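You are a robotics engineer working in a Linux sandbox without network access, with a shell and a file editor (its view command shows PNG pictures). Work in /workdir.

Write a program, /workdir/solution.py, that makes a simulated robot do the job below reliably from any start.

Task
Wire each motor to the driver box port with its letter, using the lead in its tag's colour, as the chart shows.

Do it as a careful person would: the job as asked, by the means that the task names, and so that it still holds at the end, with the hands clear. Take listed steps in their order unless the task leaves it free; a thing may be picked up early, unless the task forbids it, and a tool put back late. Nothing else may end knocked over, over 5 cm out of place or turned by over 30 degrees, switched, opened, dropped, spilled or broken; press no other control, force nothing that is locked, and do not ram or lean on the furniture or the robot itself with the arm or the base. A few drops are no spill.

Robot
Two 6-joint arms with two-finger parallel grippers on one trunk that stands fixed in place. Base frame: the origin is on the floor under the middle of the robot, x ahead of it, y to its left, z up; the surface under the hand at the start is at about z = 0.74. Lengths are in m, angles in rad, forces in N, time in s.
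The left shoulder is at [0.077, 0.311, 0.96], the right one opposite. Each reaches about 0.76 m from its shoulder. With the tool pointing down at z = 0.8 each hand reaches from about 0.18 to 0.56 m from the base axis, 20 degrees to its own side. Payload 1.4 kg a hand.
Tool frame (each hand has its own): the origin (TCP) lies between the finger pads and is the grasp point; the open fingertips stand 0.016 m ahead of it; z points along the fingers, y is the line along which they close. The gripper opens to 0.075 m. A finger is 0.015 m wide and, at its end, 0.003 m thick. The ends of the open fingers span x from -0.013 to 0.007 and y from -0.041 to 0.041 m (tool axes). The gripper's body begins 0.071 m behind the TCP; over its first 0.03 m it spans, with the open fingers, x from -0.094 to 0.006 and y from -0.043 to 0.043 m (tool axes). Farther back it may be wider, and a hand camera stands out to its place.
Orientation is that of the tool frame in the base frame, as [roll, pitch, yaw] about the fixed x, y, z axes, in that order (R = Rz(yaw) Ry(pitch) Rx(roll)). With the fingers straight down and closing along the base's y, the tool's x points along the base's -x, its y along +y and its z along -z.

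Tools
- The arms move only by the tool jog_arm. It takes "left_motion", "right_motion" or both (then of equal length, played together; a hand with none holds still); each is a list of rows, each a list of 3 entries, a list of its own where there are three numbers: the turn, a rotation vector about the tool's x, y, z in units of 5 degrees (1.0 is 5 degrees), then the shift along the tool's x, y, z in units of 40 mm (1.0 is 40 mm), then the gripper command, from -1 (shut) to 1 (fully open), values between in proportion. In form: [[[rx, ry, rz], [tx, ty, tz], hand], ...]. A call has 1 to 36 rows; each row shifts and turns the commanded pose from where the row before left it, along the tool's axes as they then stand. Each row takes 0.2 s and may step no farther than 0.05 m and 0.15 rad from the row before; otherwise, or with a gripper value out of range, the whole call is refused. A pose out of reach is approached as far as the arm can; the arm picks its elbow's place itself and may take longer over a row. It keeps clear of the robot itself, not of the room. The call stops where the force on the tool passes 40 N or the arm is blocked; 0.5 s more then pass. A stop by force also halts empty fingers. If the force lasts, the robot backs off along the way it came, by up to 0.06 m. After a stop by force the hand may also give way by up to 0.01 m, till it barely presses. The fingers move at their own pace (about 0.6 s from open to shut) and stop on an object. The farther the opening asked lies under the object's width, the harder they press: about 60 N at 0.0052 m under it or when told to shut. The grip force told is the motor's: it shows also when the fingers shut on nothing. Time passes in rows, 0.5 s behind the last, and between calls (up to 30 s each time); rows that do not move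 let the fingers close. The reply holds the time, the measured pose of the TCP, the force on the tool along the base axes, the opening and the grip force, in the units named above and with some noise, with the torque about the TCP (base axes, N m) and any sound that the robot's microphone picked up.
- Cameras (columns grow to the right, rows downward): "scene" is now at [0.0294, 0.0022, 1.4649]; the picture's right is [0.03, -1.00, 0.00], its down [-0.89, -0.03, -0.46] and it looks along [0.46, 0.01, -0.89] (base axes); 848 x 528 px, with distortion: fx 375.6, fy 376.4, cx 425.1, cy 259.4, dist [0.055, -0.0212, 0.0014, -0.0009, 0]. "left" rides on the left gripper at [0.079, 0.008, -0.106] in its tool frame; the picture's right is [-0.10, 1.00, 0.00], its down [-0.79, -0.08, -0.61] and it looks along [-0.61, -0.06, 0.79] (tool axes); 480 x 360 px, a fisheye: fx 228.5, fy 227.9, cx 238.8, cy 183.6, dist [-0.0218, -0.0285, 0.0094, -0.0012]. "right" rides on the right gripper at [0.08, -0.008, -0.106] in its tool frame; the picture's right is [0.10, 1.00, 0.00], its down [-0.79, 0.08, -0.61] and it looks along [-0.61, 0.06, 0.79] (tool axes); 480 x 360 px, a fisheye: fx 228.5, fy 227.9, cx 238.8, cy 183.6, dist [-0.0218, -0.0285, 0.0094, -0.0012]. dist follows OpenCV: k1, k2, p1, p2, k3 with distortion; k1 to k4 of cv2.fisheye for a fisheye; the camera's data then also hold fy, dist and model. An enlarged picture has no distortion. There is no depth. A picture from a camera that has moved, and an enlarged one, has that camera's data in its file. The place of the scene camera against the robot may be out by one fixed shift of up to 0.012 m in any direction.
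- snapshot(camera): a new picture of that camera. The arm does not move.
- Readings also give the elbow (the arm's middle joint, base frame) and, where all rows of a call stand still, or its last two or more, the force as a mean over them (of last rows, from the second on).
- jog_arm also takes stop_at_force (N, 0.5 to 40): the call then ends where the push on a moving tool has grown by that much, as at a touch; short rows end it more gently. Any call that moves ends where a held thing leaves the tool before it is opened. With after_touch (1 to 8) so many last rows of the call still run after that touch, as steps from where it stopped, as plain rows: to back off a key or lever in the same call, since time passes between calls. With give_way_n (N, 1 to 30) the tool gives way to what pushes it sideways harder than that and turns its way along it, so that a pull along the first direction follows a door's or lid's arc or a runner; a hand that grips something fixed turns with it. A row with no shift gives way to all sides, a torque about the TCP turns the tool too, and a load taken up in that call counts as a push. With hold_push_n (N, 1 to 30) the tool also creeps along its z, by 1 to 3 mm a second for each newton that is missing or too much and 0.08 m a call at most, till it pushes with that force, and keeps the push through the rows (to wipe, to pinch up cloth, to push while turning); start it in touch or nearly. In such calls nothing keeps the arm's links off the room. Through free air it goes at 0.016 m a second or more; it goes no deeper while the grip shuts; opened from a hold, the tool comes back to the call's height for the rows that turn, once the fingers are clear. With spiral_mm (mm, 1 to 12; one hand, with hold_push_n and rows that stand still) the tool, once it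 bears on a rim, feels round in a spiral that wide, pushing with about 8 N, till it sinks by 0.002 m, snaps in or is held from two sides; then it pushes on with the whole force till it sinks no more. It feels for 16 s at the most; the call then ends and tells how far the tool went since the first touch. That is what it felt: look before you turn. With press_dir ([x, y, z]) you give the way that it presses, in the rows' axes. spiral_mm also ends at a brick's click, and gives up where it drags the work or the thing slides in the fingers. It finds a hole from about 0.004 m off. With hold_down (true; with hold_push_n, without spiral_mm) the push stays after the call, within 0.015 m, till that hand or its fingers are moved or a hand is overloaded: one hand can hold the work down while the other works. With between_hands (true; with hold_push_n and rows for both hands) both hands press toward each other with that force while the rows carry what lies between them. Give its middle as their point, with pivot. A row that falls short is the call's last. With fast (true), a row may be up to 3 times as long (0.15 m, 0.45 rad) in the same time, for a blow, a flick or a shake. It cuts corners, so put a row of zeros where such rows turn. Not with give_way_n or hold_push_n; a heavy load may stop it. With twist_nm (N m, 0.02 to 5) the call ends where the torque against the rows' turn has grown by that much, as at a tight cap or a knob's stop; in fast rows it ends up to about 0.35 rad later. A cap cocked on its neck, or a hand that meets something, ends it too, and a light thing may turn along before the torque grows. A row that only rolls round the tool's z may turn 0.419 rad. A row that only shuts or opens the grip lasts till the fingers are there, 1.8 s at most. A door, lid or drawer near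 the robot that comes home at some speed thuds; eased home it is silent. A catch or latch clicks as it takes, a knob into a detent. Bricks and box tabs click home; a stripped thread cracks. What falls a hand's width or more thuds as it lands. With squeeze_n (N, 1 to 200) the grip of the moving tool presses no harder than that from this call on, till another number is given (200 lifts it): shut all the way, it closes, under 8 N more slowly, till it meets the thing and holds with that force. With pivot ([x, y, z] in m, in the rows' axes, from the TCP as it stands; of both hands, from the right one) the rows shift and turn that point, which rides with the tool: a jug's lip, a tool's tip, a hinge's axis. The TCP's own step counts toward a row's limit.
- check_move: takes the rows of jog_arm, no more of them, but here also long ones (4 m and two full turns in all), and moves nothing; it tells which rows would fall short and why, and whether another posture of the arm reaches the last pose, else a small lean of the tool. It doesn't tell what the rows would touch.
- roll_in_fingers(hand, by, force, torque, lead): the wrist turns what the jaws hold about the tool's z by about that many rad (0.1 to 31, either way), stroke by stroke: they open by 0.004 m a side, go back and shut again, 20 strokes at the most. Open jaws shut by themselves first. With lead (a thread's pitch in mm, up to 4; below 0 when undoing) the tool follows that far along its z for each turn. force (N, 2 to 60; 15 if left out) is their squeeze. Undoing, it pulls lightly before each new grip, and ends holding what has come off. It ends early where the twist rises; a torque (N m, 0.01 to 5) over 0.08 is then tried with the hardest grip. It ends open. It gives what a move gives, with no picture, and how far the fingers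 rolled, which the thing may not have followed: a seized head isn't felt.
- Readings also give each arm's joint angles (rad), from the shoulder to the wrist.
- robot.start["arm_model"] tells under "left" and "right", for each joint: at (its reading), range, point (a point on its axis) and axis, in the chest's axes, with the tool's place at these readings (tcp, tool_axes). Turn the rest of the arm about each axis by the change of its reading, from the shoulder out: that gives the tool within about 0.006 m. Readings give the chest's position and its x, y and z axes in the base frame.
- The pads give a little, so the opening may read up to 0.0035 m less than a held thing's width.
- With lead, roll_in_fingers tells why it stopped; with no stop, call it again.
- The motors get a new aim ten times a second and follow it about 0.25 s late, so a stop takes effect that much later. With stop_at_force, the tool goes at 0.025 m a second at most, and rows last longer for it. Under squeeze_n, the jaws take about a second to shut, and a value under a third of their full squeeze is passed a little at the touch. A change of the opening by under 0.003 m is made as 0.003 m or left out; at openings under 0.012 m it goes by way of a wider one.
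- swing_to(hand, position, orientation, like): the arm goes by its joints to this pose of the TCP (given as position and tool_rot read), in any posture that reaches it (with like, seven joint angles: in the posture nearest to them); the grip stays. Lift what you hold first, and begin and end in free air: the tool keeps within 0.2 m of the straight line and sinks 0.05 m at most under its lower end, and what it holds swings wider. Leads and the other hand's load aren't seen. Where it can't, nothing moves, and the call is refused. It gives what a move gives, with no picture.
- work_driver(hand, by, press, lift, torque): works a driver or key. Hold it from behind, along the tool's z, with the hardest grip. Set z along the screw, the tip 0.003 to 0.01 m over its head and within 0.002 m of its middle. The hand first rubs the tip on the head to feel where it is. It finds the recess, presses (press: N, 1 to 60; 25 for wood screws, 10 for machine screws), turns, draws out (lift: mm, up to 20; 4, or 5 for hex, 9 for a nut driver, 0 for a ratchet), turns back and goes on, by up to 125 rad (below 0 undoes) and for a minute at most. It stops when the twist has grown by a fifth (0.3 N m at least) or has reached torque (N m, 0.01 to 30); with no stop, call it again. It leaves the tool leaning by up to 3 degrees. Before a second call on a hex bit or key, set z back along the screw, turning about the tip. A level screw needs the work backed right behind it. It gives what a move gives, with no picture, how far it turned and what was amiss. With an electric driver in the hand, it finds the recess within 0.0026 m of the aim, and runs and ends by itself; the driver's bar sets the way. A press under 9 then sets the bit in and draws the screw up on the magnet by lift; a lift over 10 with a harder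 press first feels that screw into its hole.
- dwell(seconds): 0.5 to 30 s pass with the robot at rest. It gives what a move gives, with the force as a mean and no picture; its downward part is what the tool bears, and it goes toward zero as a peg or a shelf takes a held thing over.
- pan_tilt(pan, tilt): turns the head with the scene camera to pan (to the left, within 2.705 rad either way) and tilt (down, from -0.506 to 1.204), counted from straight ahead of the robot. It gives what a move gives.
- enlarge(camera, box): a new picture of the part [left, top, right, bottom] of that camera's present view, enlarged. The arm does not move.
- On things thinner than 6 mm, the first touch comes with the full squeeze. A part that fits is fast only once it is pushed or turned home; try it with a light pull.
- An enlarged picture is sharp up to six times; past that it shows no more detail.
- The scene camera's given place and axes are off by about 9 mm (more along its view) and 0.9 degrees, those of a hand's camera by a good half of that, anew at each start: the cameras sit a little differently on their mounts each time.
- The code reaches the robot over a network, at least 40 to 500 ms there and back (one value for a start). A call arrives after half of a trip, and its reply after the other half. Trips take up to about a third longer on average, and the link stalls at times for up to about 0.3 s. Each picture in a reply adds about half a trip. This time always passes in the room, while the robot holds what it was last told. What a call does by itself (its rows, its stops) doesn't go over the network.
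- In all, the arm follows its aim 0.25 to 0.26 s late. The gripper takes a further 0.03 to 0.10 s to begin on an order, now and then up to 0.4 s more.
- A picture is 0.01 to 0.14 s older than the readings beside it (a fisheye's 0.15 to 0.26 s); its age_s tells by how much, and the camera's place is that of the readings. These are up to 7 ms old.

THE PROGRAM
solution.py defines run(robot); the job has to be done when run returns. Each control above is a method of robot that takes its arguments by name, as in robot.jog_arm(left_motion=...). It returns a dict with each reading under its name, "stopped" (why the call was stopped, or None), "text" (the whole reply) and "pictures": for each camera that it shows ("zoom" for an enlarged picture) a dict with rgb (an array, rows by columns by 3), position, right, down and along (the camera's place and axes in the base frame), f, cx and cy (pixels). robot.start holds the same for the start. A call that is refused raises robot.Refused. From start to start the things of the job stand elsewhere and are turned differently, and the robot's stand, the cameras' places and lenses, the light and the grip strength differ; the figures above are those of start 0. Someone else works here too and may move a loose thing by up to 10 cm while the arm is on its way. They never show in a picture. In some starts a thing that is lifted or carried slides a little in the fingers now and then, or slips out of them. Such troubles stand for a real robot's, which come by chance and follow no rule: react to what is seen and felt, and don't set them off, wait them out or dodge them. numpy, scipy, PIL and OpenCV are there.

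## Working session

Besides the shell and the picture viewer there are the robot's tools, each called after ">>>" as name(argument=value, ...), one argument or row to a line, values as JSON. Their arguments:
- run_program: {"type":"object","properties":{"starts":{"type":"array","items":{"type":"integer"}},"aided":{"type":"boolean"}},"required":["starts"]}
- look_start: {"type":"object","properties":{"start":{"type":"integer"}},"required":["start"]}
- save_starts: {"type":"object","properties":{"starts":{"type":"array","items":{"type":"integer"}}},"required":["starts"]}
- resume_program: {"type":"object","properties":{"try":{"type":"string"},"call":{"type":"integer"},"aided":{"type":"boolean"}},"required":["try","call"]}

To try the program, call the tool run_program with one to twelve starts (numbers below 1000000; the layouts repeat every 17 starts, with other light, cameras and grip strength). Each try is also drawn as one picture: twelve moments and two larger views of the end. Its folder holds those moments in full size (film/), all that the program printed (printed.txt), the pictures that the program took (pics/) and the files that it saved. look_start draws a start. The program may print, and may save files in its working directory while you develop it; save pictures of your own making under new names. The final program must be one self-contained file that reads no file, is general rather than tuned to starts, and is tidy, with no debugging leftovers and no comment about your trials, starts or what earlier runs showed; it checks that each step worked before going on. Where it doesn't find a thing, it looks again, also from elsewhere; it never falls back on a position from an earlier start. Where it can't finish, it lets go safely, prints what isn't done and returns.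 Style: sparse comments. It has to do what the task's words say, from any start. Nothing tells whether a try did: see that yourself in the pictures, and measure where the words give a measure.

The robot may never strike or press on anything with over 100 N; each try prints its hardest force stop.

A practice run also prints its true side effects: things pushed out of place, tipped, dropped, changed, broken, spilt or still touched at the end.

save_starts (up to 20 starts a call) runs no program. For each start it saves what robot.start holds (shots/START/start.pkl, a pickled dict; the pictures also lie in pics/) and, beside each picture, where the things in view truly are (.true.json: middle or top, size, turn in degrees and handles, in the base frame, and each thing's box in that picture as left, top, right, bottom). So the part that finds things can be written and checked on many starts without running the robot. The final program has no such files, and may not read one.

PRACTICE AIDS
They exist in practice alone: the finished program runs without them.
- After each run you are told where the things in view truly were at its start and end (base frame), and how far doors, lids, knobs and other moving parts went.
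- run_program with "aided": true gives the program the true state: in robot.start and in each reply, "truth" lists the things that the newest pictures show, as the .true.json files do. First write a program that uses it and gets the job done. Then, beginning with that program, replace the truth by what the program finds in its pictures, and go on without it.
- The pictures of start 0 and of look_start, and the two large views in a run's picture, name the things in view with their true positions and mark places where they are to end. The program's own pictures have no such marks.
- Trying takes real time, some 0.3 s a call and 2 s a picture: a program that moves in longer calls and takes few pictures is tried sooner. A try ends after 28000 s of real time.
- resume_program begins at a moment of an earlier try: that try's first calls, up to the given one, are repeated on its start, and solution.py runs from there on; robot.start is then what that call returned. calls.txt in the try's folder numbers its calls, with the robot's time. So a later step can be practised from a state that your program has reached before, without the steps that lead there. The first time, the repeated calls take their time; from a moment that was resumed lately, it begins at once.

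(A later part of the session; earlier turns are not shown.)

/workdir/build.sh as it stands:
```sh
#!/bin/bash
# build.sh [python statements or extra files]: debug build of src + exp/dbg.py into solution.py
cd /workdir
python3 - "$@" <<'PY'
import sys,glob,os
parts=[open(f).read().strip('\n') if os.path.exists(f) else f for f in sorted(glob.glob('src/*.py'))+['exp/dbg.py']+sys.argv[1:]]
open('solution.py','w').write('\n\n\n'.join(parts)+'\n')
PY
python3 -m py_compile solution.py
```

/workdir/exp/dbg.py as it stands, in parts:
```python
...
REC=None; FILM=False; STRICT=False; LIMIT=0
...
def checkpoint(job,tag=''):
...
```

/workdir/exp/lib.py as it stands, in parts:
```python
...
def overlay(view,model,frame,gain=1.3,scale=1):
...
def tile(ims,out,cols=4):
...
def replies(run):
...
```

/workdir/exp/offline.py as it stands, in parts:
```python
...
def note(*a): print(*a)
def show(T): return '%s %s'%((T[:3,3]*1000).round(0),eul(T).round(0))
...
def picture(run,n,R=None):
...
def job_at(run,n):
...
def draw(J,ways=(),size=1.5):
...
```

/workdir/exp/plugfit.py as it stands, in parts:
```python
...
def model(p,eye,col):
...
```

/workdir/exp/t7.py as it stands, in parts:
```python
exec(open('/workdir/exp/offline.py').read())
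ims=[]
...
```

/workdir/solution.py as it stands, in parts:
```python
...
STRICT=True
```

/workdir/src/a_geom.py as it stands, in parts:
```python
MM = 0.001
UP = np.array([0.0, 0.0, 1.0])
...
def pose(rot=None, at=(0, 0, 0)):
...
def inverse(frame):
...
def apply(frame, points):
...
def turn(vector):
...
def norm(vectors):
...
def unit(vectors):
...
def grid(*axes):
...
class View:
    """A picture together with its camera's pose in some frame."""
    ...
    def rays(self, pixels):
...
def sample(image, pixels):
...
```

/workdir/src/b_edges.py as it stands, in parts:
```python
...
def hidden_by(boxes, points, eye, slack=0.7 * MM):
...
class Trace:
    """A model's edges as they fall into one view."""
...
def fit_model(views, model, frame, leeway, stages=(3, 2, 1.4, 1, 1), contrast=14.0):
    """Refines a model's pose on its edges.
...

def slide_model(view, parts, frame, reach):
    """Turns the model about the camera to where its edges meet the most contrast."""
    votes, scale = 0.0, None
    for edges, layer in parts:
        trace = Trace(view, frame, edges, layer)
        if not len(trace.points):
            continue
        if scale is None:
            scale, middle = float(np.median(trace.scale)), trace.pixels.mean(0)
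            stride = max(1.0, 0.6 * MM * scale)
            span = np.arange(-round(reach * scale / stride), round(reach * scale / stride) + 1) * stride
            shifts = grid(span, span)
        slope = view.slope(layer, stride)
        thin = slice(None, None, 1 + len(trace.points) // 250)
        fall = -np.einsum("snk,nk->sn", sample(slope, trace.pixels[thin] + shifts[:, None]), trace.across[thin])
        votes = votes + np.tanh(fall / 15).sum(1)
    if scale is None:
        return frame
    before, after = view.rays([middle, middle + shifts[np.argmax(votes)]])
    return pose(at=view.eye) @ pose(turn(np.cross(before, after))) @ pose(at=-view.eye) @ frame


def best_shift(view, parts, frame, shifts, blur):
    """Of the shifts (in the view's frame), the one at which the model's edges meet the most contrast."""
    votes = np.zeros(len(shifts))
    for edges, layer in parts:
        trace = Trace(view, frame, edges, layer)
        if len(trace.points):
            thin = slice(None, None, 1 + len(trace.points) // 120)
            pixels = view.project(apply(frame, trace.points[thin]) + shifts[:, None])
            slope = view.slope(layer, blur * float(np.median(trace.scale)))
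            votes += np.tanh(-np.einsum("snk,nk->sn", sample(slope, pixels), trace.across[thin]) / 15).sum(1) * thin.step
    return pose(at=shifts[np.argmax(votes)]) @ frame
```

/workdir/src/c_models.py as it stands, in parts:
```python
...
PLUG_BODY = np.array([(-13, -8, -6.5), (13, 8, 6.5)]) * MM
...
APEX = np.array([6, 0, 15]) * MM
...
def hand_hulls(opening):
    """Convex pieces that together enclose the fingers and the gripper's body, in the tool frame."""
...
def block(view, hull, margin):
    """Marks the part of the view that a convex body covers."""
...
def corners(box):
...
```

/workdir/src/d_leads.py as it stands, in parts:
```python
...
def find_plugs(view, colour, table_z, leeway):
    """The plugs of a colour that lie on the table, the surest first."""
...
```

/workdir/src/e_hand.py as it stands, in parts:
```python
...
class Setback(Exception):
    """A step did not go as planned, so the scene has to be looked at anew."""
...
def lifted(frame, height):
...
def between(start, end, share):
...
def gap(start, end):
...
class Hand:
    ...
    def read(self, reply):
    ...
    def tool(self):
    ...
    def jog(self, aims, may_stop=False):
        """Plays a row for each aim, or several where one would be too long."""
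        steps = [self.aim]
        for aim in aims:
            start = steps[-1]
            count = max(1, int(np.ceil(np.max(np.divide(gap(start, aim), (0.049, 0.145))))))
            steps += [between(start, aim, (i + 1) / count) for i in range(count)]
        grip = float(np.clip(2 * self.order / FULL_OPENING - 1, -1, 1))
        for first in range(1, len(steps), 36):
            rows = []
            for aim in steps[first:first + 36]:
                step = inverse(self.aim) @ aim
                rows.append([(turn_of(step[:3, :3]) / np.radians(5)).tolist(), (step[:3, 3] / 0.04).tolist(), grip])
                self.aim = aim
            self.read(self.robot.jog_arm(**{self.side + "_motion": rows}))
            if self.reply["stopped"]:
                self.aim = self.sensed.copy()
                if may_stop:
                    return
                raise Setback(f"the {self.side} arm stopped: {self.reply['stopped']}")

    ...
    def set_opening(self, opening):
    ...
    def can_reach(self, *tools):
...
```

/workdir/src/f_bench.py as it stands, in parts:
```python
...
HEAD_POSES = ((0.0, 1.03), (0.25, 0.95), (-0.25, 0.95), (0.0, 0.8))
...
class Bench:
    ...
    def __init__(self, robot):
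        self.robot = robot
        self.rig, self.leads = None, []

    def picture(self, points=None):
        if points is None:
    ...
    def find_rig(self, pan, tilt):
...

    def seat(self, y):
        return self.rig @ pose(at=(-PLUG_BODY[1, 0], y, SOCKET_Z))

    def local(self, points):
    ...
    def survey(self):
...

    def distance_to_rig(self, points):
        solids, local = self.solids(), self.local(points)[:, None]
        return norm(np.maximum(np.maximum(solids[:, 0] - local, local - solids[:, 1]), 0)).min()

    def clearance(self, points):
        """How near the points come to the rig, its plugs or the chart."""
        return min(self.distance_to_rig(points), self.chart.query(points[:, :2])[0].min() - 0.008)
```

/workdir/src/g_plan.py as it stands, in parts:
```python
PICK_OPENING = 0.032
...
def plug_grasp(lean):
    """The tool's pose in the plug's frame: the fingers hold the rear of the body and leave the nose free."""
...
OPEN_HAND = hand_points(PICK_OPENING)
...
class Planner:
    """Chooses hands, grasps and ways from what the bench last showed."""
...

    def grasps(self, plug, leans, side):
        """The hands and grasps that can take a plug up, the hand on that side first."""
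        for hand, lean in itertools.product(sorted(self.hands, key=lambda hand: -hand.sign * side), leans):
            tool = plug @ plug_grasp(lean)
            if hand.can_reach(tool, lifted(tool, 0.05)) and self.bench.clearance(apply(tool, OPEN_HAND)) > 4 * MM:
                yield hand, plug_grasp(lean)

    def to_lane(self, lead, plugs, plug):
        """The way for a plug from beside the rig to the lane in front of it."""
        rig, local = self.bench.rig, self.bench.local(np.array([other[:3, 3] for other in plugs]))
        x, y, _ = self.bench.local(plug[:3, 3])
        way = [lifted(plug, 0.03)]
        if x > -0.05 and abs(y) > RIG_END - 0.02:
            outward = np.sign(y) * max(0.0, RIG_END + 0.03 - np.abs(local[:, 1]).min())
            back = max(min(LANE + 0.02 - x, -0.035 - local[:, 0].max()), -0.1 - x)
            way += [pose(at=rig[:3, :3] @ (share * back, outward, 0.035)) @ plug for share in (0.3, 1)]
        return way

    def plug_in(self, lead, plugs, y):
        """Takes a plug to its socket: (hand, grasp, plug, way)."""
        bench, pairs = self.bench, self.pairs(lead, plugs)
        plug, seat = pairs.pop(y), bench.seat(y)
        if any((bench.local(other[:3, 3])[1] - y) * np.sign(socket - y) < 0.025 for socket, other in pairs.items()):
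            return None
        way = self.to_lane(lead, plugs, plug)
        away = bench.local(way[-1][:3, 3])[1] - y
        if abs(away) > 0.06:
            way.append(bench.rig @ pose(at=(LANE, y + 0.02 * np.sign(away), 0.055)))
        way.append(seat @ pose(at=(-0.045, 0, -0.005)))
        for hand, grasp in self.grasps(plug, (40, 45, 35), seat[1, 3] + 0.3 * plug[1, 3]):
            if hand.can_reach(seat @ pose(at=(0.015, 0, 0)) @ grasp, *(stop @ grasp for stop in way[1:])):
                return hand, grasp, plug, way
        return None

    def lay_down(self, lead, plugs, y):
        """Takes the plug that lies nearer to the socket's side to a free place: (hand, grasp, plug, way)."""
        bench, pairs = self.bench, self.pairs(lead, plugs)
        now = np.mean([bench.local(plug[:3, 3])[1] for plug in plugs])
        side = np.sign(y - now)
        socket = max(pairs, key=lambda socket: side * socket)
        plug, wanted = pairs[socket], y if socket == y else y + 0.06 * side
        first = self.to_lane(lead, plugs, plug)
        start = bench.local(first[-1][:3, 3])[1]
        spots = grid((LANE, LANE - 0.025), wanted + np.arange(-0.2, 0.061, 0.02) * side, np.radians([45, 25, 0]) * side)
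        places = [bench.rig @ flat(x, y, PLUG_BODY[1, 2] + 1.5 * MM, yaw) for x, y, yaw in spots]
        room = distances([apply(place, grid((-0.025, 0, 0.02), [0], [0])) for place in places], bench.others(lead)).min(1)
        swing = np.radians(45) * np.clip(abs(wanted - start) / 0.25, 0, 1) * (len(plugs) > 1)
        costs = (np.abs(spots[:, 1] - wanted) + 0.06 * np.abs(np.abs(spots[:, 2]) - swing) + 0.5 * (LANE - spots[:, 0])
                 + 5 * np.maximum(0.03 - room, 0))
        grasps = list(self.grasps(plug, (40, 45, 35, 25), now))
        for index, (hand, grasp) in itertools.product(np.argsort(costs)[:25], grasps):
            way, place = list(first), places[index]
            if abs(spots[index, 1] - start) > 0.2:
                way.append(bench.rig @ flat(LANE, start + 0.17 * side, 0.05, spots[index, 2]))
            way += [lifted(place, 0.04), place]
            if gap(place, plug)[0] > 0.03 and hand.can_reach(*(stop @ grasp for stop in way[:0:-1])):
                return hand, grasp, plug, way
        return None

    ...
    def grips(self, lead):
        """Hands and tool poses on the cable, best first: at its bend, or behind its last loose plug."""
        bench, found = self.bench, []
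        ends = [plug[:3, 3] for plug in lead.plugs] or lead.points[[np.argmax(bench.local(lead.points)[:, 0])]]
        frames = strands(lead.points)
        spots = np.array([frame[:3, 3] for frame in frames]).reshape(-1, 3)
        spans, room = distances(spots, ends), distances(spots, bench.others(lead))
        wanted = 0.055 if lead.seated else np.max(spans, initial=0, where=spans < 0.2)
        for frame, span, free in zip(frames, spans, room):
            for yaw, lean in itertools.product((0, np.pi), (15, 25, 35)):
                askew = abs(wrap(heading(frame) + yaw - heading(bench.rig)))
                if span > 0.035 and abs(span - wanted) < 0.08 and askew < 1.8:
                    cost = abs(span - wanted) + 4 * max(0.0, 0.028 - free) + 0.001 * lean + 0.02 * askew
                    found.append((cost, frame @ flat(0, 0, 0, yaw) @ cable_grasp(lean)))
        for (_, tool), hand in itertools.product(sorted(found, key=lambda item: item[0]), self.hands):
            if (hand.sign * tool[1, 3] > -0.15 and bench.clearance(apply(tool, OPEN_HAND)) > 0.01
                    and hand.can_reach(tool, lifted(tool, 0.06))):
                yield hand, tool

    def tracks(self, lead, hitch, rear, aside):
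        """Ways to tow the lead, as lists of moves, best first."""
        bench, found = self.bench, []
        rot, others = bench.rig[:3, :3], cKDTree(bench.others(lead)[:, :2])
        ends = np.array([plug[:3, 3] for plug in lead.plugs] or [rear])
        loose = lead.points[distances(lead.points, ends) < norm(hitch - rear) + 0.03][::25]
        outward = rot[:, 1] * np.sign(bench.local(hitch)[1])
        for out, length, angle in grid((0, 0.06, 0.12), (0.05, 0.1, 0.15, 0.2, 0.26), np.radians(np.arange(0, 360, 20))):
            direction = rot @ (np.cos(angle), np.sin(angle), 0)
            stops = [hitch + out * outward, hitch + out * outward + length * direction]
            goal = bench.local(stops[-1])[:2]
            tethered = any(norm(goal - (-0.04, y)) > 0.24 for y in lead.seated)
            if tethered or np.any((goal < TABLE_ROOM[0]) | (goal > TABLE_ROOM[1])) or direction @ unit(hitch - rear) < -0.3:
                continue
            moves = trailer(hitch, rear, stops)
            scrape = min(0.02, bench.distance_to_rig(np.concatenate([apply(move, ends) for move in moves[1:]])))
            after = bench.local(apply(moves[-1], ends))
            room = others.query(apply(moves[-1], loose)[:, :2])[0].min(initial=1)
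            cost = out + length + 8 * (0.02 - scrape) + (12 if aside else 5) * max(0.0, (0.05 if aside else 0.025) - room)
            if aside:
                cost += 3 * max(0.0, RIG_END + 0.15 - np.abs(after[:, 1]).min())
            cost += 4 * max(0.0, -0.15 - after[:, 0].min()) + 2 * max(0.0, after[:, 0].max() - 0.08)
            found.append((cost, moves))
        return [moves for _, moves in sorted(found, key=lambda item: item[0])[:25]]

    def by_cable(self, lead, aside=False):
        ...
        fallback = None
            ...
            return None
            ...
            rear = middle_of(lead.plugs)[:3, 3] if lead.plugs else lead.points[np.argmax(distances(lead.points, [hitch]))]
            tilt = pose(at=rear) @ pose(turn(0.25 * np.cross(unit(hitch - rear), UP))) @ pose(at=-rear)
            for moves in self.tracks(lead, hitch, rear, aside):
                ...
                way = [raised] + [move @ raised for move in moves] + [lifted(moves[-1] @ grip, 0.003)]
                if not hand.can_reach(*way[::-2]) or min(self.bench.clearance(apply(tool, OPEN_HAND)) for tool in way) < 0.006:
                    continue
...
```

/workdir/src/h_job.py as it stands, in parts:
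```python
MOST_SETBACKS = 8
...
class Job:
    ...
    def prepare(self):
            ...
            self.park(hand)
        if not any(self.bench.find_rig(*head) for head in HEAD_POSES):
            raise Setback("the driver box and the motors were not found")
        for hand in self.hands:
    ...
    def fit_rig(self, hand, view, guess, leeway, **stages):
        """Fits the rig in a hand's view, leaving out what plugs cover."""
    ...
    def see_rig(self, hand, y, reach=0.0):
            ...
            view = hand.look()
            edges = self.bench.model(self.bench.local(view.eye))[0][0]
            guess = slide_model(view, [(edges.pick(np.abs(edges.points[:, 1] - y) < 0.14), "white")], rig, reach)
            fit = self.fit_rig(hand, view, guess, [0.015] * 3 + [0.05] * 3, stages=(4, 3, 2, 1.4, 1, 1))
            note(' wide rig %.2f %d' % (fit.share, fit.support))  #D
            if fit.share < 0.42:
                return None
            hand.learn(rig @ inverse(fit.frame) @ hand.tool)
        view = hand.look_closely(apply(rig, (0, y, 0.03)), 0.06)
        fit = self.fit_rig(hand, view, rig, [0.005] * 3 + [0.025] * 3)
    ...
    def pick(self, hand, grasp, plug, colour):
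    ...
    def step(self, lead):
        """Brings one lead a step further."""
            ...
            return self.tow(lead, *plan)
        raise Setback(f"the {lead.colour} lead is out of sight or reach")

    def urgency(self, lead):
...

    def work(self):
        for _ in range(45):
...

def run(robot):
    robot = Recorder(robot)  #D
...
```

View /workdir/tmp/a.png

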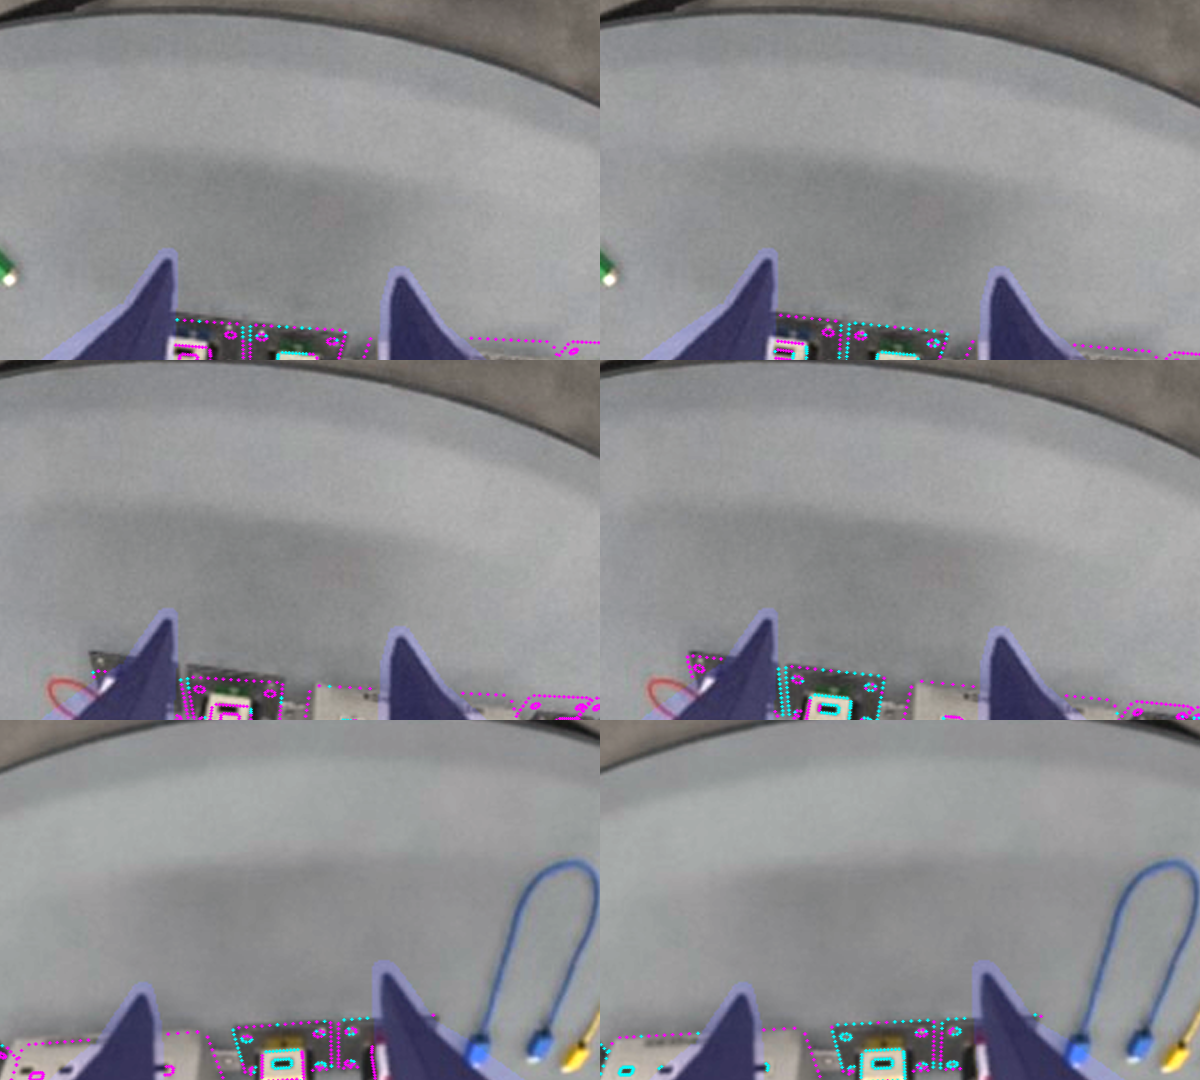

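```bash
cd /workdir && python3 - <<'E'
p='src/b_edges.py'; s=open(p).read()
old=s[s.index("def slide_model("):s.index("def best_shift(")]
new='''def turned_about(point, vector):
    return pose(at=point) @ pose(turn(vector)) @ pose(at=-np.asarray(point))


def slide_model(view, edges, layer, frame, reach):
    """Turns the model about the camera to where its edges meet the most contrast; returns votes and pose."""
    trace = Trace(view, frame, edges, layer)
    if not len(trace.points):
        return 0.0, frame
    scale, middle = float(np.median(trace.scale)), trace.pixels.mean(0)
    stride = max(1.3, 0.6 * MM * scale)
    span = np.arange(-round(reach * scale / stride), round(reach * scale / stride) + 1) * stride
    shifts, thin = grid(span, span), slice(None, None, 1 + len(trace.points) // 250)
    slope = sample(view.slope(layer, stride), trace.pixels[thin] + shifts[:, None])
    votes = np.tanh(-np.einsum("snk,nk->sn", slope, trace.across[thin]) / 15).mean(1)
    before, after = view.rays([middle, middle + shifts[np.argmax(votes)]])
    return float(votes.max()), turned_about(view.eye, np.cross(before, after)) @ frame


'''
s=s.replace(old,new); open(p,'w').write(s)
p='src/h_job.py'; s=open(p).read()
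old=s[s.index("            edges = self.bench.model(self.bench.local(view.eye))"):s.index("            note(' wide rig")]
new='''            edges = self.bench.model(self.bench.local(view.eye))[0][0]
            edges, toward = edges.pick(np.abs(edges.points[:, 1] - y) < 0.14), unit(apply(rig, (0, y, 0.03)) - view.eye)
            slides = [slide_model(view, edges, "white", turned_about(view.eye, toward * roll) @ rig, reach)
                      for roll in np.radians(np.arange(-10, 11, 2.5))]
            fits = [self.fit_rig(hand, view, guess, [0.015] * 3 + [0.05] * 3, stages=(4, 3, 3, 2, 1.4, 1, 1))
                    for _, guess in sorted(slides, key=lambda slide: -slide[0])[:2]]
            fit = max(fits, key=lambda fit: fit.share)
'''
s=s.replace(old,new); open(p,'w').write(s)
p='src/g_plan.py'; s=open(p).read()
s=s.replace("tilt = pose(at=rear) @ pose(turn(0.25 * np.cross(unit(hitch - rear), UP))) @ pose(at=-rear)","tilt = turned_about(rear, 0.25 * np.cross(unit(hitch - rear), UP))")
open(p,'w').write(s)
E
cat > exp/t8.py <<'E'
exec(open('/workdir/exp/offline.py').read())
run='019_start2'; R=replies(run); J=job_at(run,22)
for n,side,y in ((13,1,-.15),(16,1,-.1),(19,1,-.2),(8,0,.15)):
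    x=[x for x in R if x[0]==n][0]; h=J.hands[side]; tool=x[4][h.side][1]
    view=View(picture(run,n,R),tool@h.camera)
    for hull in hand_hulls(0.075): block(view,apply(tool,hull),0.8*MM)
    rig=J.bench.rig; t=time.time()
    edges = J.bench.model(J.bench.local(view.eye))[0][0]
    edges, toward = edges.pick(np.abs(edges.points[:, 1] - y) < 0.14), unit(apply(rig, (0, y, 0.03)) - view.eye)
    slides = [slide_model(view, edges, "white", turned_about(view.eye, toward * roll) @ rig, 0.045) for roll in np.radians(np.arange(-10, 11, 2.5))]
    print(n,np.array([s[0] for s in slides]).round(2),time.time()-t)
    for _, guess in sorted(slides, key=lambda slide: -slide[0])[:2]:
        f=J.fit_rig(h,view,guess,[0.015] * 3 + [0.05] * 3, stages=(4, 3, 3, 2, 1.4, 1, 1)); print('  ',round(f.share,2),f.support,show(inverse(rig)@f.frame),round(time.time()-t,2))
run='019_start7'; R=replies(run); J=job_at(run,114)
ims=[]
for n,side,col in ((126,0,'red'),(129,0,'red'),(137,0,'red'),(140,0,'red'),(219,0,'yellow'),(222,0,'yellow'),(229,0,'yellow'),(232,0,'yellow')):
    x=[x for x in R if x[0]==n+1][0]; h=J.hands[side]; tool=[x for x in R if x[0]==n][0][4][h.side][1]
    v=View(picture(run,n,R),tool@h.camera)
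    for hull in hand_hulls(0.0149): block(v,apply(tool,hull),0.8*MM)
    h.held=None
    f=fit_model([v],J.bench.model,J.bench.rig,[0.005]*3+[0.025]*3)
    ims.append(overlay(v,J.bench.model,f.frame)[90:390,90:390])
tile(ims,'tmp/a.png',4)
E
python3 exp/t8.py
```

```text
13 [0.38 0.38 0.39 0.42 0.45 0.5  0.52 0.48 0.38] 0.17769265174865723
   0.7 394 [-10.  21.  25.] [ 5. -2. -0.] 0.25
   0.7 394 [-10.  21.  25.] [ 5. -2. -0.] 0.31
16 [0.26 0.29 0.31 0.25 0.31 0.37 0.35 0.29 0.25] 0.1199338436126709
   0.72 383 [-12.  23.  20.] [ 5. -2. -0.] 0.19
   0.72 384 [-12.  23.  20.] [ 5. -2. -0.] 0.25
19 [0.34 0.34 0.28 0.34 0.44 0.6  0.58 0.42 0.31] 0.10616731643676758
   0.71 453 [-6. 16. 31.] [ 4. -3. -1.] 0.17
   0.71 453 [-6. 16. 31.] [ 4. -3. -1.] 0.24
8 [0.29 0.31 0.41 0.49 0.54 0.54 0.48 0.39 0.34] 0.1577606201171875
   0.63 329 [-19.   7.  -3.] [ 1.  2. -0.] 0.22
   0.63 330 [-19.   7.  -3.] [ 1.  2. -0.] 0.29
```

View /workdir/tmp/a.png

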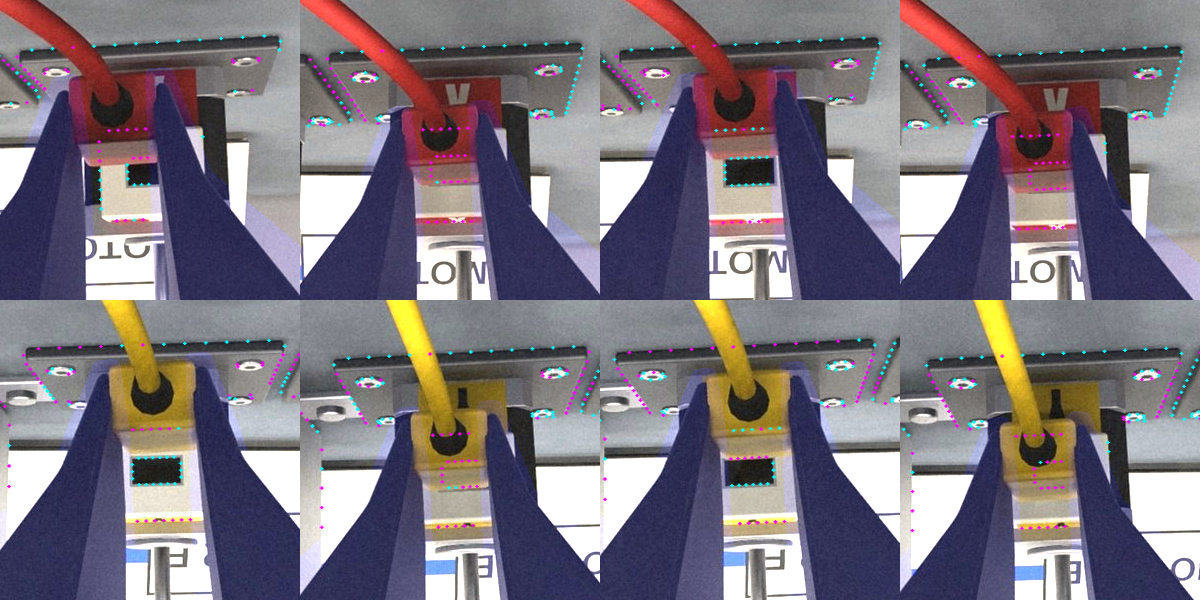

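```bash
cd /workdir && ls -l --time-style=full-iso runs/019_start7/{log.txt,film.png} runs/019_start2/{log.txt,film.png} | cut -c30-; ls -l --time-style=full-iso runs/019_start7/p | sed -n '2p;$p' | cut -c30-; cat > exp/t9.py <<'E'
exec(open('/workdir/exp/offline.py').read())
# usage: t9.py run:ck ... -> top view of the surveys
ims=[]
for a in sys.argv[1:]:
    run,n=a.split(':'); J=job_at(run,int(n)); J.bench.survey()
    for l in J.bench.leads:
        if l.empty: J.bench.find_plugs(l)
    ims.append(draw(J,size=2))
tile(ims,'tmp/a.png',2)
E
python3 exp/t9.py 019_start2:22 019_start2:32 >/dev/null
```

```text
421 1970-01-01 00:00:00.000000000 +0000 runs/019_start2/film.png
502 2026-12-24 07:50:00.549393275 +0000 runs/019_start2/log.txt
108 1970-01-01 00:00:00.000000000 +0000 runs/019_start7/film.png
372 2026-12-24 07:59:45.457225671 +0000 runs/019_start7/log.txt
3 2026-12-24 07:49:01.215467494 +0000 0004_scene.jpg
6 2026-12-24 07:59:45.214817878 +0000 0295_scene.jpg
```

View /workdir/tmp/a.png

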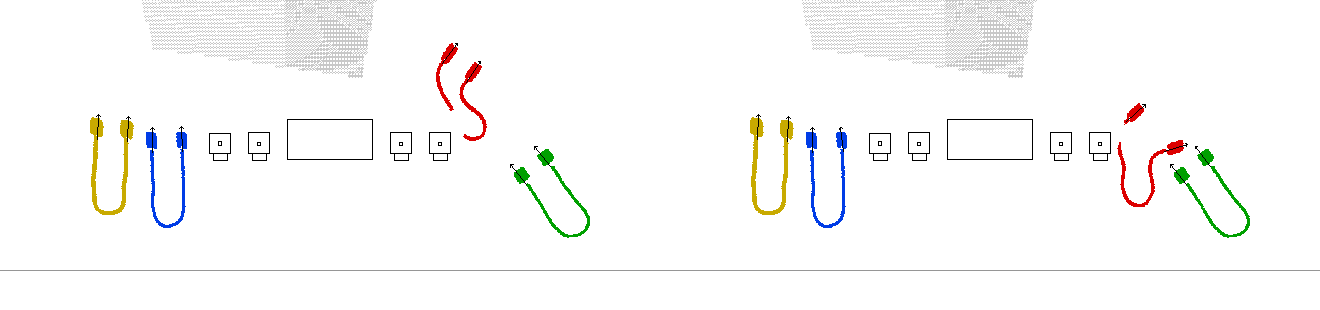

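```bash
cd /workdir && python3 - <<'E'
p='src/f_bench.py'; s=open(p).read()
old=s[s.index("    def distance_to_rig"):]
new='''    def distance_to_rig(self, points):
        solids, local = self.solids(), self.local(points)[:, None]
        return norm(np.maximum(np.maximum(solids[:, 0] - local, local - solids[:, 1]), 0)).min(1)

    def clearance(self, points):
        """How near each point comes to the rig, its plugs or the chart."""
        return np.minimum(self.distance_to_rig(points), self.chart.query(points[:, :2])[0] - 0.008)

    def hides(self, points, eye):
        return hidden_by(self.solids(), self.local(points), self.local(eye), -3 * MM).any()
'''
s=s.replace(old,new); open(p,'w').write(s)

p='src/g_plan.py'; s=open(p).read()
old=s[s.index("    def grasps(self"):s.index("    def to_lane(")]
new='''    def passes(self, hand, tools):
        """Whether the hand can go through these poses and keep clear, its far parts by a wider margin."""
        steps = [between(start, end, share) for start, end in zip(tools, tools[1:])
                 for share in np.linspace(0, 1, 2 + int(gap(start, end)[0] / 0.04))[1:]]
        margins = 2 * MM + 0.07 * norm(OPEN_HAND)
        return (all(np.all(self.bench.clearance(apply(tool, OPEN_HAND)) > margins) for tool in tools[:1] + steps)
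                and hand.can_reach(*tools[::-1]))

    def grasps(self, plug, leans, side):
        """The hands and grasps that can see a plug and take it up, the hand on that side first."""
        for hand, lean in itertools.product(sorted(self.hands, key=lambda hand: -hand.sign * side), leans):
            tool = plug @ plug_grasp(lean)
            hidden = self.bench.hides(apply(plug, corners(PLUG_BODY)), (tool @ hand.camera)[:3, 3])
            if not hidden and self.passes(hand, [lifted(tool, 0.05), tool]):
                yield hand, plug_grasp(lean)

'''
s=s.replace(old,new)
s=s.replace('''            if hand.can_reach(seat @ pose(at=(0.015, 0, 0)) @ grasp, *(stop @ grasp for stop in way[1:])):
''','''            tools = [stop @ grasp for stop in way]
            if hand.can_reach(seat @ pose(at=(0.015, 0, 0)) @ grasp, tools[-1]) and self.passes(hand, tools[:-1]):
''')
s=s.replace("(40, 45, 35, 25), now","(40, 45, 35, 25, 10), now")
s=s.replace("hand.can_reach(*(stop @ grasp for stop in way[:0:-1])):","self.passes(hand, [stop @ grasp for stop in way]):")
s=s.replace('''            if (hand.sign * tool[1, 3] > -0.15 and bench.clearance(apply(tool, OPEN_HAND)) > 0.01
                    and hand.can_reach(tool, lifted(tool, 0.06))):
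                yield hand, tool
''','''            hidden = bench.hides(apply(tool, [APEX]), (lifted(tool, 0.035) @ hand.camera)[:3, 3])
            if hand.sign * tool[1, 3] > -0.15 and not hidden and self.passes(hand, [lifted(tool, 0.06), tool]):
                yield hand, tool
''')
s=s.replace("bench.distance_to_rig(np.concatenate([apply(move, ends) for move in moves[1:]])))","bench.distance_to_rig(np.concatenate([apply(move, ends) for move in moves[1:]])).min())")
s=s.replace("if not hand.can_reach(*way[::-2]) or min(self.bench.clearance(apply(tool, OPEN_HAND)) for tool in way) < 0.006:","if not self.passes(hand, way[::2] + way[-1:]):")
open(p,'w').write(s)

p='src/e_hand.py'; s=open(p).read()
s=s.replace('''            self.read(self.robot.jog_arm(**{self.side + "_motion": rows}))
''','''            try:
                self.read(self.robot.jog_arm(**{self.side + "_motion": rows}))
            except self.robot.Refused as refusal:
                self.aim = self.sensed.copy()
                raise Setback(f"a move was refused: {refusal}") from refusal
''')
open(p,'w').write(s)

p='src/h_job.py'; s=open(p).read()
old=s[s.index("    def work(self):"):s.index("def run(robot)")]
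new='''    def clear_away(self):
        """Leaves both hands empty and out of the head camera's way."""
        for hand in self.hands:
            for move in (self.put_down, self.park):
                for _ in range(3):
                    try:
                        move(hand)
                        break
                    except Setback as setback:
                        note('SETBACK while clearing', setback)  #D
                        hand.set_opening(PICK_OPENING)
                        hand.held = None

    def work(self):
        for _ in range(60):
            self.bench.survey()
            checkpoint(self)  #D
            todo = [lead for lead in self.bench.leads if lead.empty and lead.setbacks < MOST_SETBACKS]
            if not todo:
                return
            lead = min(todo, key=self.urgency)
            try:
                self.step(lead)
            except Setback as setback:
                note('SETBACK', setback)  #D
                lead.setbacks += 1
                if STRICT: return  #D
            self.clear_away()
            if LIMIT and REC.t > LIMIT: return self.bench.survey()  #D


'''
s=s.replace(old,new)
s=s.replace('''        raise Setback(f"the {lead.colour} lead is out of sight or reach")
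''','''        bench.look_anew()
        raise Setback(f"the {lead.colour} lead is out of sight or reach")
''')
s=s.replace('''        if not any(self.bench.find_rig(*head) for head in HEAD_POSES):
''','''        if not self.bench.look_anew():
''')
open(p,'w').write(s)

p='src/f_bench.py'; s=open(p).read()
s=s.replace('''        self.rig, self.leads = None, []
''','''        self.rig, self.leads = None, []
        self.head_poses = itertools.cycle(HEAD_POSES)
''')
s=s.replace('''    def seat(self, y):
''','''    def look_anew(self):
        """Turns the head to its next pose that shows the rig."""
        return any(self.find_rig(*next(self.head_poses)) for _ in HEAD_POSES)

    def seat(self, y):
''')
s=s.replace("self.head_poses = itertools.cycle(HEAD_POSES)","self.head_turns = 0")
s=s.replace("        return any(self.find_rig(*next(self.head_poses)) for _ in HEAD_POSES)\n","""        for _ in HEAD_POSES:
            self.head_turns += 1
            if self.find_rig(*HEAD_POSES[(self.head_turns - 1) % len(HEAD_POSES)]):
                return True
        return False
""")
open(p,'w').write(s)
E
cat > exp/t7.py <<'E'
exec(open('/workdir/exp/offline.py').read())
# usage: t7.py run:ck[:colour] ... -> what the planner would do
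ims=[]
for a in sys.argv[1:]:
    run,n,*col=a.split(':'); J=job_at(run,int(n)); J.bench.survey(); ways=[]
    J.tow=lambda lead,hand,grip,way: (print('  TOW',lead.colour,hand.side,show(inverse(J.bench.rig)@grip),show(inverse(J.bench.rig)@way[-1])),ways.append([grip]+way))
    J.carry=lambda lead,socket,hand,grasp,plug,way: (print('  CARRY',lead.colour,hand.side,socket,'lean',round(np.degrees(np.arcsin(grasp[0,2]))),show(inverse(J.bench.rig)@way[-1])),ways.append([plug]+way))
    J.bench.look_anew=lambda: True
    todo=[l for l in J.bench.leads if l.empty]
    for l in ([l for l in todo if l.colour in col] if col else [min(todo,key=J.urgency)]):
        t=time.time()
        try: J.step(l)
        except Setback as e: print('  SETBACK',e)
        print(a,l.colour,'%.1fs'%(time.time()-t))
    ims.append(draw(J,ways,size=2))
tile(ims,'tmp/a.png',2)
E
python3 exp/t7.py 019_start2:22:red:blue 019_start2:32 018_start7:17:red:blue 018_start7:171:yellow:green 018_start7:201 018_start7:117:red:blue | grep -v ^plug
```

```text
  TOW red right [  56. -308.   16.] [180.  15. 165.] [ -85. -359.   19.] [-180.   15.  165.]
019_start2:22:red:blue red 0.5s
  CARRY blue left None lean 40 [-80. -79.   8.] [  0.   0. -45.]
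019_start2:22:red:blue blue 0.4s
  TOW red right [ -69. -270.   16.] [ 180.   15. -158.] [ -44. -227.   19.] [ 180.   15. -179.]
019_start2:32 red 0.5s
  CARRY red right None lean 40 [-80.  79.   8.] [ 0.  0. 45.]
018_start7:17:red:blue red 0.4s
  TOW blue left [  9. 367.  16.] [-180.   15. -144.] [-91. 367.  19.] [-180.   15. -139.]
018_start7:17:red:blue blue 0.5s
  CARRY yellow left 0.057 lean 40 [-58.  57.  30.] [0. 0. 0.]
018_start7:171:yellow:green yellow 1.4s
  CARRY green right -0.057 lean 40 [-58. -57.  30.] [0. 0. 0.]
018_start7:171:yellow:green green 0.4s
  CARRY yellow left 0.14200000000000002 lean 40 [-58. 142.  30.] [0. 0. 0.]
018_start7:201 yellow 0.4s
  CARRY red left 0.22 lean 40 [-58. 220.  30.] [0. 0. 0.]
018_start7:117:red:blue red 0.4s
  CARRY blue right -0.22 lean 40 [ -58. -220.   30.] [0. 0. 0.]
018_start7:117:red:blue blue 0.2s
```

View /workdir/tmp/a.png

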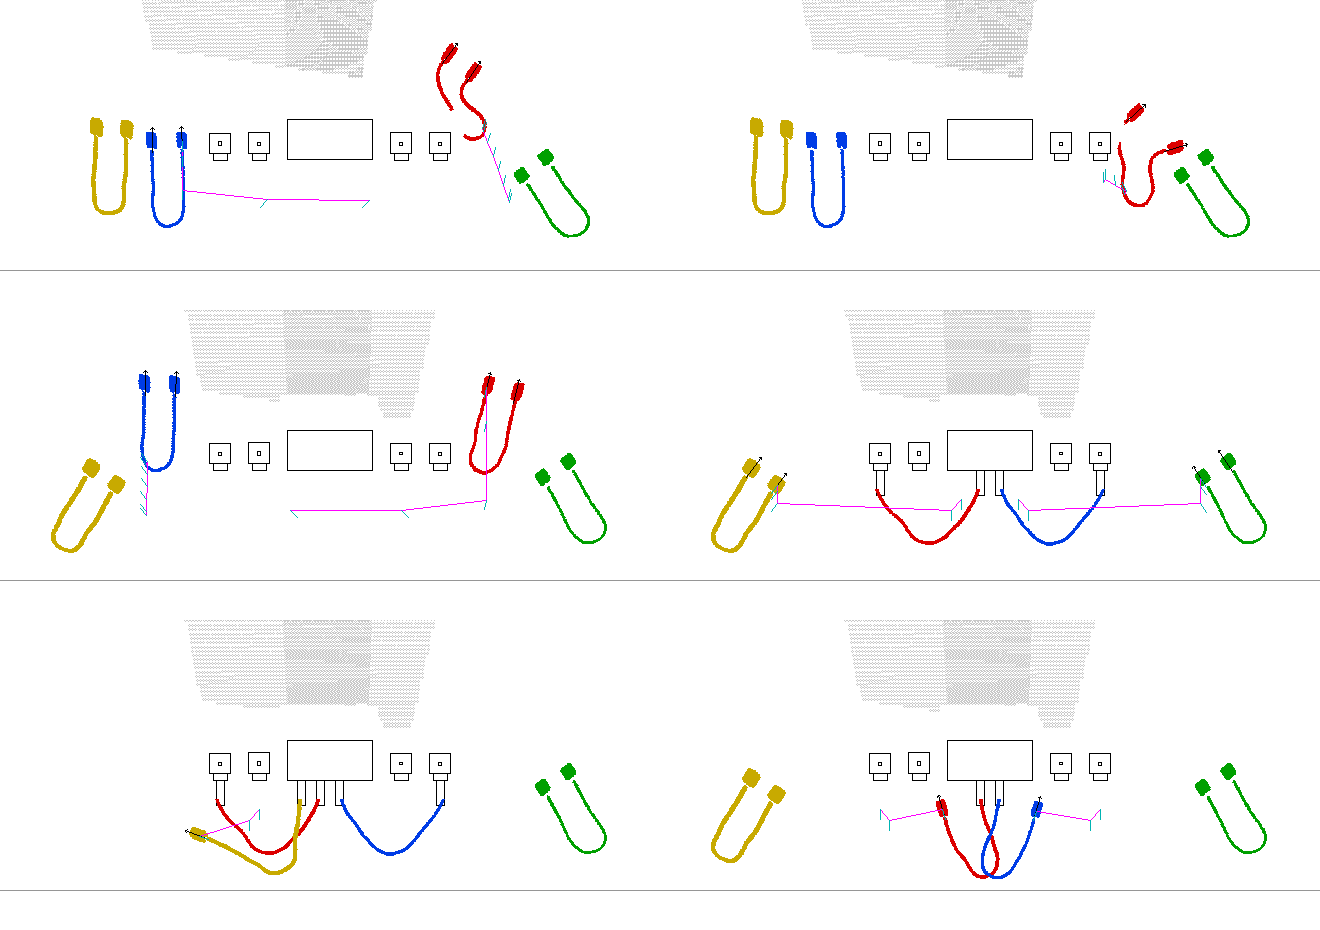

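```bash
cd /workdir && ./build.sh "LIMIT=750"
```

```text
(no output)
```

>>> run_program(
  starts=[0,1,2,3,4,5],
)

```text
start 0: the program ran to its end; ended at 339 s after 285 calls; force stops 0; side effects: none; picture: runs/020_start0/film.png
truly, at the start (base frame, m): red lead middle [0.499, -0.289, 0.743]; red plug middle [0.603, -0.268, 0.746], turned -101.0 degrees; red plug middle [0.591, -0.327, 0.746], turned -101.0 degrees; yellow lead middle [0.294, 0.44, 0.743]; yellow plug middle [0.398, 0.441, 0.746], turned -106.0 degrees; yellow plug middle [0.381, 0.383, 0.746], turned -106.0 degrees; green lead middle [0.346, -0.424, 0.743]; green plug middle [0.449, -0.434, 0.746], turned -79.0 degrees; green plug middle [0.437, -0.376, 0.746], turned -79.0 degrees; blue lead middle [0.473, 0.343, 0.743]; blue plug middle [0.549, 0.272, 0.746], turned -116.0 degrees; blue plug middle [0.576, 0.326, 0.746], turned -116.0 degrees
truly, at the end (base frame, m): red lead middle [0.362, 0.117, 0.758]; red plug middle [0.447, 0.219, 0.776], turned -89.0 degrees; red plug middle [0.447, 0.019, 0.775], turned -92.0 degrees; yellow lead middle [0.349, 0.098, 0.759]; yellow plug middle [0.447, 0.142, 0.776], turned -90.0 degrees; yellow plug middle [0.445, 0.056, 0.776], turned -88.0 degrees; green lead middle [0.35, -0.099, 0.759]; green plug middle [0.447, -0.142, 0.776], turned -90.0 degrees; green plug middle [0.447, -0.057, 0.776], turned -90.0 degrees; blue lead middle [0.362, -0.119, 0.758]; blue plug middle [0.447, -0.22, 0.776], turned -90.0 degrees; blue plug middle [0.447, -0.019, 0.775], turned -90.0 degrees

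start 1: the program ran to its end; ended at 765 s after 588 calls; force stops 6, the hardest at 54 N; side effects: none; picture: runs/020_start1/film.png
truly, at the start (base frame, m): red lead middle [0.463, -0.404, 0.743]; red plug middle [0.54, -0.335, 0.746], turned -65.0 degrees; red plug middle [0.565, -0.389, 0.746], turned -65.0 degrees; yellow lead middle [0.264, 0.36, 0.742]; yellow plug middle [0.356, 0.408, 0.746], turned -79.0 degrees; yellow plug middle [0.367, 0.349, 0.746], turned -79.0 degrees; green lead middle [0.306, -0.51, 0.743]; green plug middle [0.409, -0.5, 0.746], turned -68.0 degrees; green plug middle [0.386, -0.444, 0.747], turned -68.0 degrees; blue lead middle [0.46, 0.27, 0.743]; blue plug middle [0.564, 0.264, 0.746], turned -76.0 degrees; blue plug middle [0.55, 0.322, 0.746], turned -76.0 degrees
truly, at the end (base frame, m): red lead middle [0.343, 0.038, 0.743]; red plug middle [0.433, 0.125, 0.746], turned -59.0 degrees; red plug middle [0.439, -0.018, 0.747], turned -91.0 degrees; yellow lead middle [0.289, 0.051, 0.744]; yellow plug middle [0.347, 0.17, 0.746], turned -38.0 degrees; yellow plug middle [0.397, -0.007, 0.749], turned -95.0 degrees; green lead middle [0.324, -0.161, 0.752]; green plug middle [0.342, -0.301, 0.746], turned -158.0 degrees; green plug middle [0.446, -0.107, 0.776], turned -91.0 degrees; blue lead middle [0.346, -0.145, 0.75]; blue plug middle [0.418, -0.262, 0.746], turned -133.0 degrees; blue plug middle [0.445, -0.071, 0.775], turned -85.0 degrees
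Not done: motor X is not wired to port X with the red lead.
Not done: motor Y is not wired to port Y with the yellow lead.
Not done: motor Z is not wired to port Z with the green lead.
Not done: motor E is not wired to port E with the blue lead.

start 2: the program ran to its end; ended at 703 s after 525 calls; force stops 1, the hardest at 40 N; side effects: none; picture: runs/020_start2/film.png
truly, at the start (base frame, m): red lead middle [0.566, -0.311, 0.743]; red plug middle [0.632, -0.335, 0.746], turned -127.0 degrees; yellow lead middle [0.421, 0.391, 0.743]; yellow plug middle [0.522, 0.414, 0.746], turned -94.0 degrees; yellow plug middle [0.518, 0.354, 0.746], turned -94.0 degrees; green lead middle [0.365, -0.513, 0.743]; green plug middle [0.463, -0.478, 0.746], turned -53.0 degrees; green plug middle [0.427, -0.43, 0.746], turned -53.0 degrees; blue lead middle [0.398, 0.274, 0.743]; blue plug middle [0.497, 0.245, 0.746], turned -89.0 degrees; blue plug middle [0.497, 0.305, 0.746], turned -89.0 degrees
truly, at the end (base frame, m): red lead middle [0.364, 0.057, 0.759]; red plug middle [0.442, 0.17, 0.776], turned -92.0 degrees; red plug middle [0.447, -0.03, 0.776], turned -92.0 degrees; yellow lead middle [0.347, 0.048, 0.759]; yellow plug middle [0.441, 0.092, 0.775], turned -93.0 degrees; yellow plug middle [0.447, 0.006, 0.776], turned -89.0 degrees; green lead middle [0.35, -0.148, 0.759]; green plug middle [0.447, -0.192, 0.776], turned -92.0 degrees; green plug middle [0.447, -0.107, 0.776], turned -90.0 degrees; blue lead middle [0.362, -0.17, 0.759]; blue plug middle [0.447, -0.27, 0.776], turned -90.0 degrees; blue plug middle [0.447, -0.07, 0.777], turned -89.0 degrees

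start 3: the program ran to its end; ended at 426 s after 276 calls; force stops 0; side effects: none; picture: runs/020_start3/film.png
truly, at the start (base frame, m): red lead middle [0.491, -0.382, 0.743]; red plug middle [0.597, -0.38, 0.746], turned -109.0 degrees; red plug middle [0.577, -0.437, 0.746], turned -109.0 degrees; yellow lead middle [0.421, 0.331, 0.743]; yellow plug middle [0.517, 0.37, 0.746], turned -85.0 degrees; yellow plug middle [0.522, 0.31, 0.746], turned -85.0 degrees; green lead middle [0.406, -0.524, 0.743]; green plug middle [0.508, -0.537, 0.746], turned -81.0 degrees; green plug middle [0.498, -0.478, 0.746], turned -81.0 degrees; blue lead middle [0.562, 0.197, 0.743]; blue plug middle [0.623, 0.11, 0.746], turned -120.0 degrees; blue plug middle [0.654, 0.161, 0.746], turned -120.0 degrees
truly, at the end (base frame, m): red lead middle [0.412, 0.016, 0.758]; red plug middle [0.497, 0.12, 0.776], turned -90.0 degrees; red plug middle [0.497, -0.081, 0.775], turned -91.0 degrees; yellow lead middle [0.4, -0.001, 0.759]; yellow plug middle [0.497, 0.042, 0.776], turned -90.0 degrees; yellow plug middle [0.497, -0.043, 0.776], turned -90.0 degrees; green lead middle [0.4, -0.199, 0.759]; green plug middle [0.497, -0.242, 0.776], turned -90.0 degrees; green plug middle [0.497, -0.157, 0.776], turned -91.0 degrees; blue lead middle [0.413, -0.214, 0.759]; blue plug middle [0.497, -0.32, 0.776], turned -90.0 degrees; blue plug middle [0.497, -0.119, 0.776], turned -90.0 degrees

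start 4: the program ran to its end; ended at 499 s after 377 calls; force stops 1, the hardest at 52 N; side effects: none; picture: runs/020_start4/film.png
truly, at the start (base frame, m): red lead middle [0.578, -0.357, 0.743]; red plug middle [0.673, -0.317, 0.746], turned -84.0 degrees; red plug middle [0.68, -0.377, 0.746], turned -84.0 degrees; yellow lead middle [0.272, 0.385, 0.743]; yellow plug middle [0.372, 0.414, 0.746], turned -91.0 degrees; yellow plug middle [0.371, 0.354, 0.746], turned -91.0 degrees; green lead middle [0.404, -0.54, 0.743]; green plug middle [0.507, -0.535, 0.746], turned -70.0 degrees; green plug middle [0.487, -0.478, 0.746], turned -70.0 degrees; blue lead middle [0.43, 0.307, 0.743]; blue plug middle [0.512, 0.249, 0.746], turned -114.0 degrees; blue plug middle [0.536, 0.304, 0.746], turned -114.0 degrees; wiring chart middle [0.663, -0.057, 0.873], turned -91.0 degrees
truly, at the end (base frame, m): red lead middle [0.336, -0.03, 0.751]; red plug middle [0.409, 0.034, 0.746], turned -72.0 degrees; red plug middle [0.447, -0.031, 0.775], turned -90.0 degrees; yellow lead middle [0.272, 0.385, 0.743]; yellow plug middle [0.372, 0.414, 0.746], turned -91.0 degrees; yellow plug middle [0.371, 0.354, 0.746], turned -91.0 degrees; green lead middle [0.35, -0.149, 0.759]; green plug middle [0.447, -0.192, 0.776], turned -90.0 degrees; green plug middle [0.447, -0.107, 0.776], turned -90.0 degrees; blue lead middle [0.273, -0.086, 0.744]; blue plug middle [0.383, -0.15, 0.747], turned -100.0 degrees; blue plug middle [0.336, 0.03, 0.746], turned -54.0 degrees; wiring chart middle [0.663, -0.057, 0.873], turned -91.0 degrees
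Not done: motor X is not wired to port X with the red lead.
Not done: motor Y is not wired to port Y with the yellow lead.
Not done: motor Z is not wired to port Z with the green lead.
Not done: motor E is not wired to port E with the blue lead.

start 5: the program ran to its end; ended at 582 s after 469 calls; force stops 3, the hardest at 40 N; side effects: none; picture: runs/020_start5/film.png
truly, at the start (base frame, m): red lead middle [0.615, -0.292, 0.743]; red plug middle [0.72, -0.279, 0.746], turned -104.0 degrees; red plug middle [0.705, -0.337, 0.746], turned -104.0 degrees; yellow lead middle [0.446, 0.443, 0.743]; yellow plug middle [0.537, 0.492, 0.746], turned -79.0 degrees; yellow plug middle [0.549, 0.433, 0.746], turned -79.0 degrees; green lead middle [0.342, -0.455, 0.743]; green plug middle [0.443, -0.43, 0.746], turned -59.0 degrees; green plug middle [0.412, -0.379, 0.746], turned -59.0 degrees; blue lead middle [0.61, 0.38, 0.743]; blue plug middle [0.681, 0.306, 0.746], turned -121.0 degrees; blue plug middle [0.712, 0.358, 0.746], turned -121.0 degrees
truly, at the end (base frame, m): red lead middle [0.615, -0.292, 0.743]; red plug middle [0.72, -0.279, 0.746], turned -104.0 degrees; red plug middle [0.705, -0.337, 0.746], turned -104.0 degrees; yellow lead middle [0.4, 0.098, 0.759]; yellow plug middle [0.497, 0.142, 0.776], turned -89.0 degrees; yellow plug middle [0.497, 0.056, 0.776], turned -89.0 degrees; green lead middle [0.4, -0.099, 0.759]; green plug middle [0.497, -0.142, 0.776], turned -91.0 degrees; green plug middle [0.497, -0.057, 0.776], turned -90.0 degrees; blue lead middle [0.412, -0.12, 0.758]; blue plug middle [0.497, -0.22, 0.776], turned -90.0 degrees; blue plug middle [0.497, -0.019, 0.775], turned -90.0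 degrees
Not done: motor X is not wired to port X with the red lead.
```

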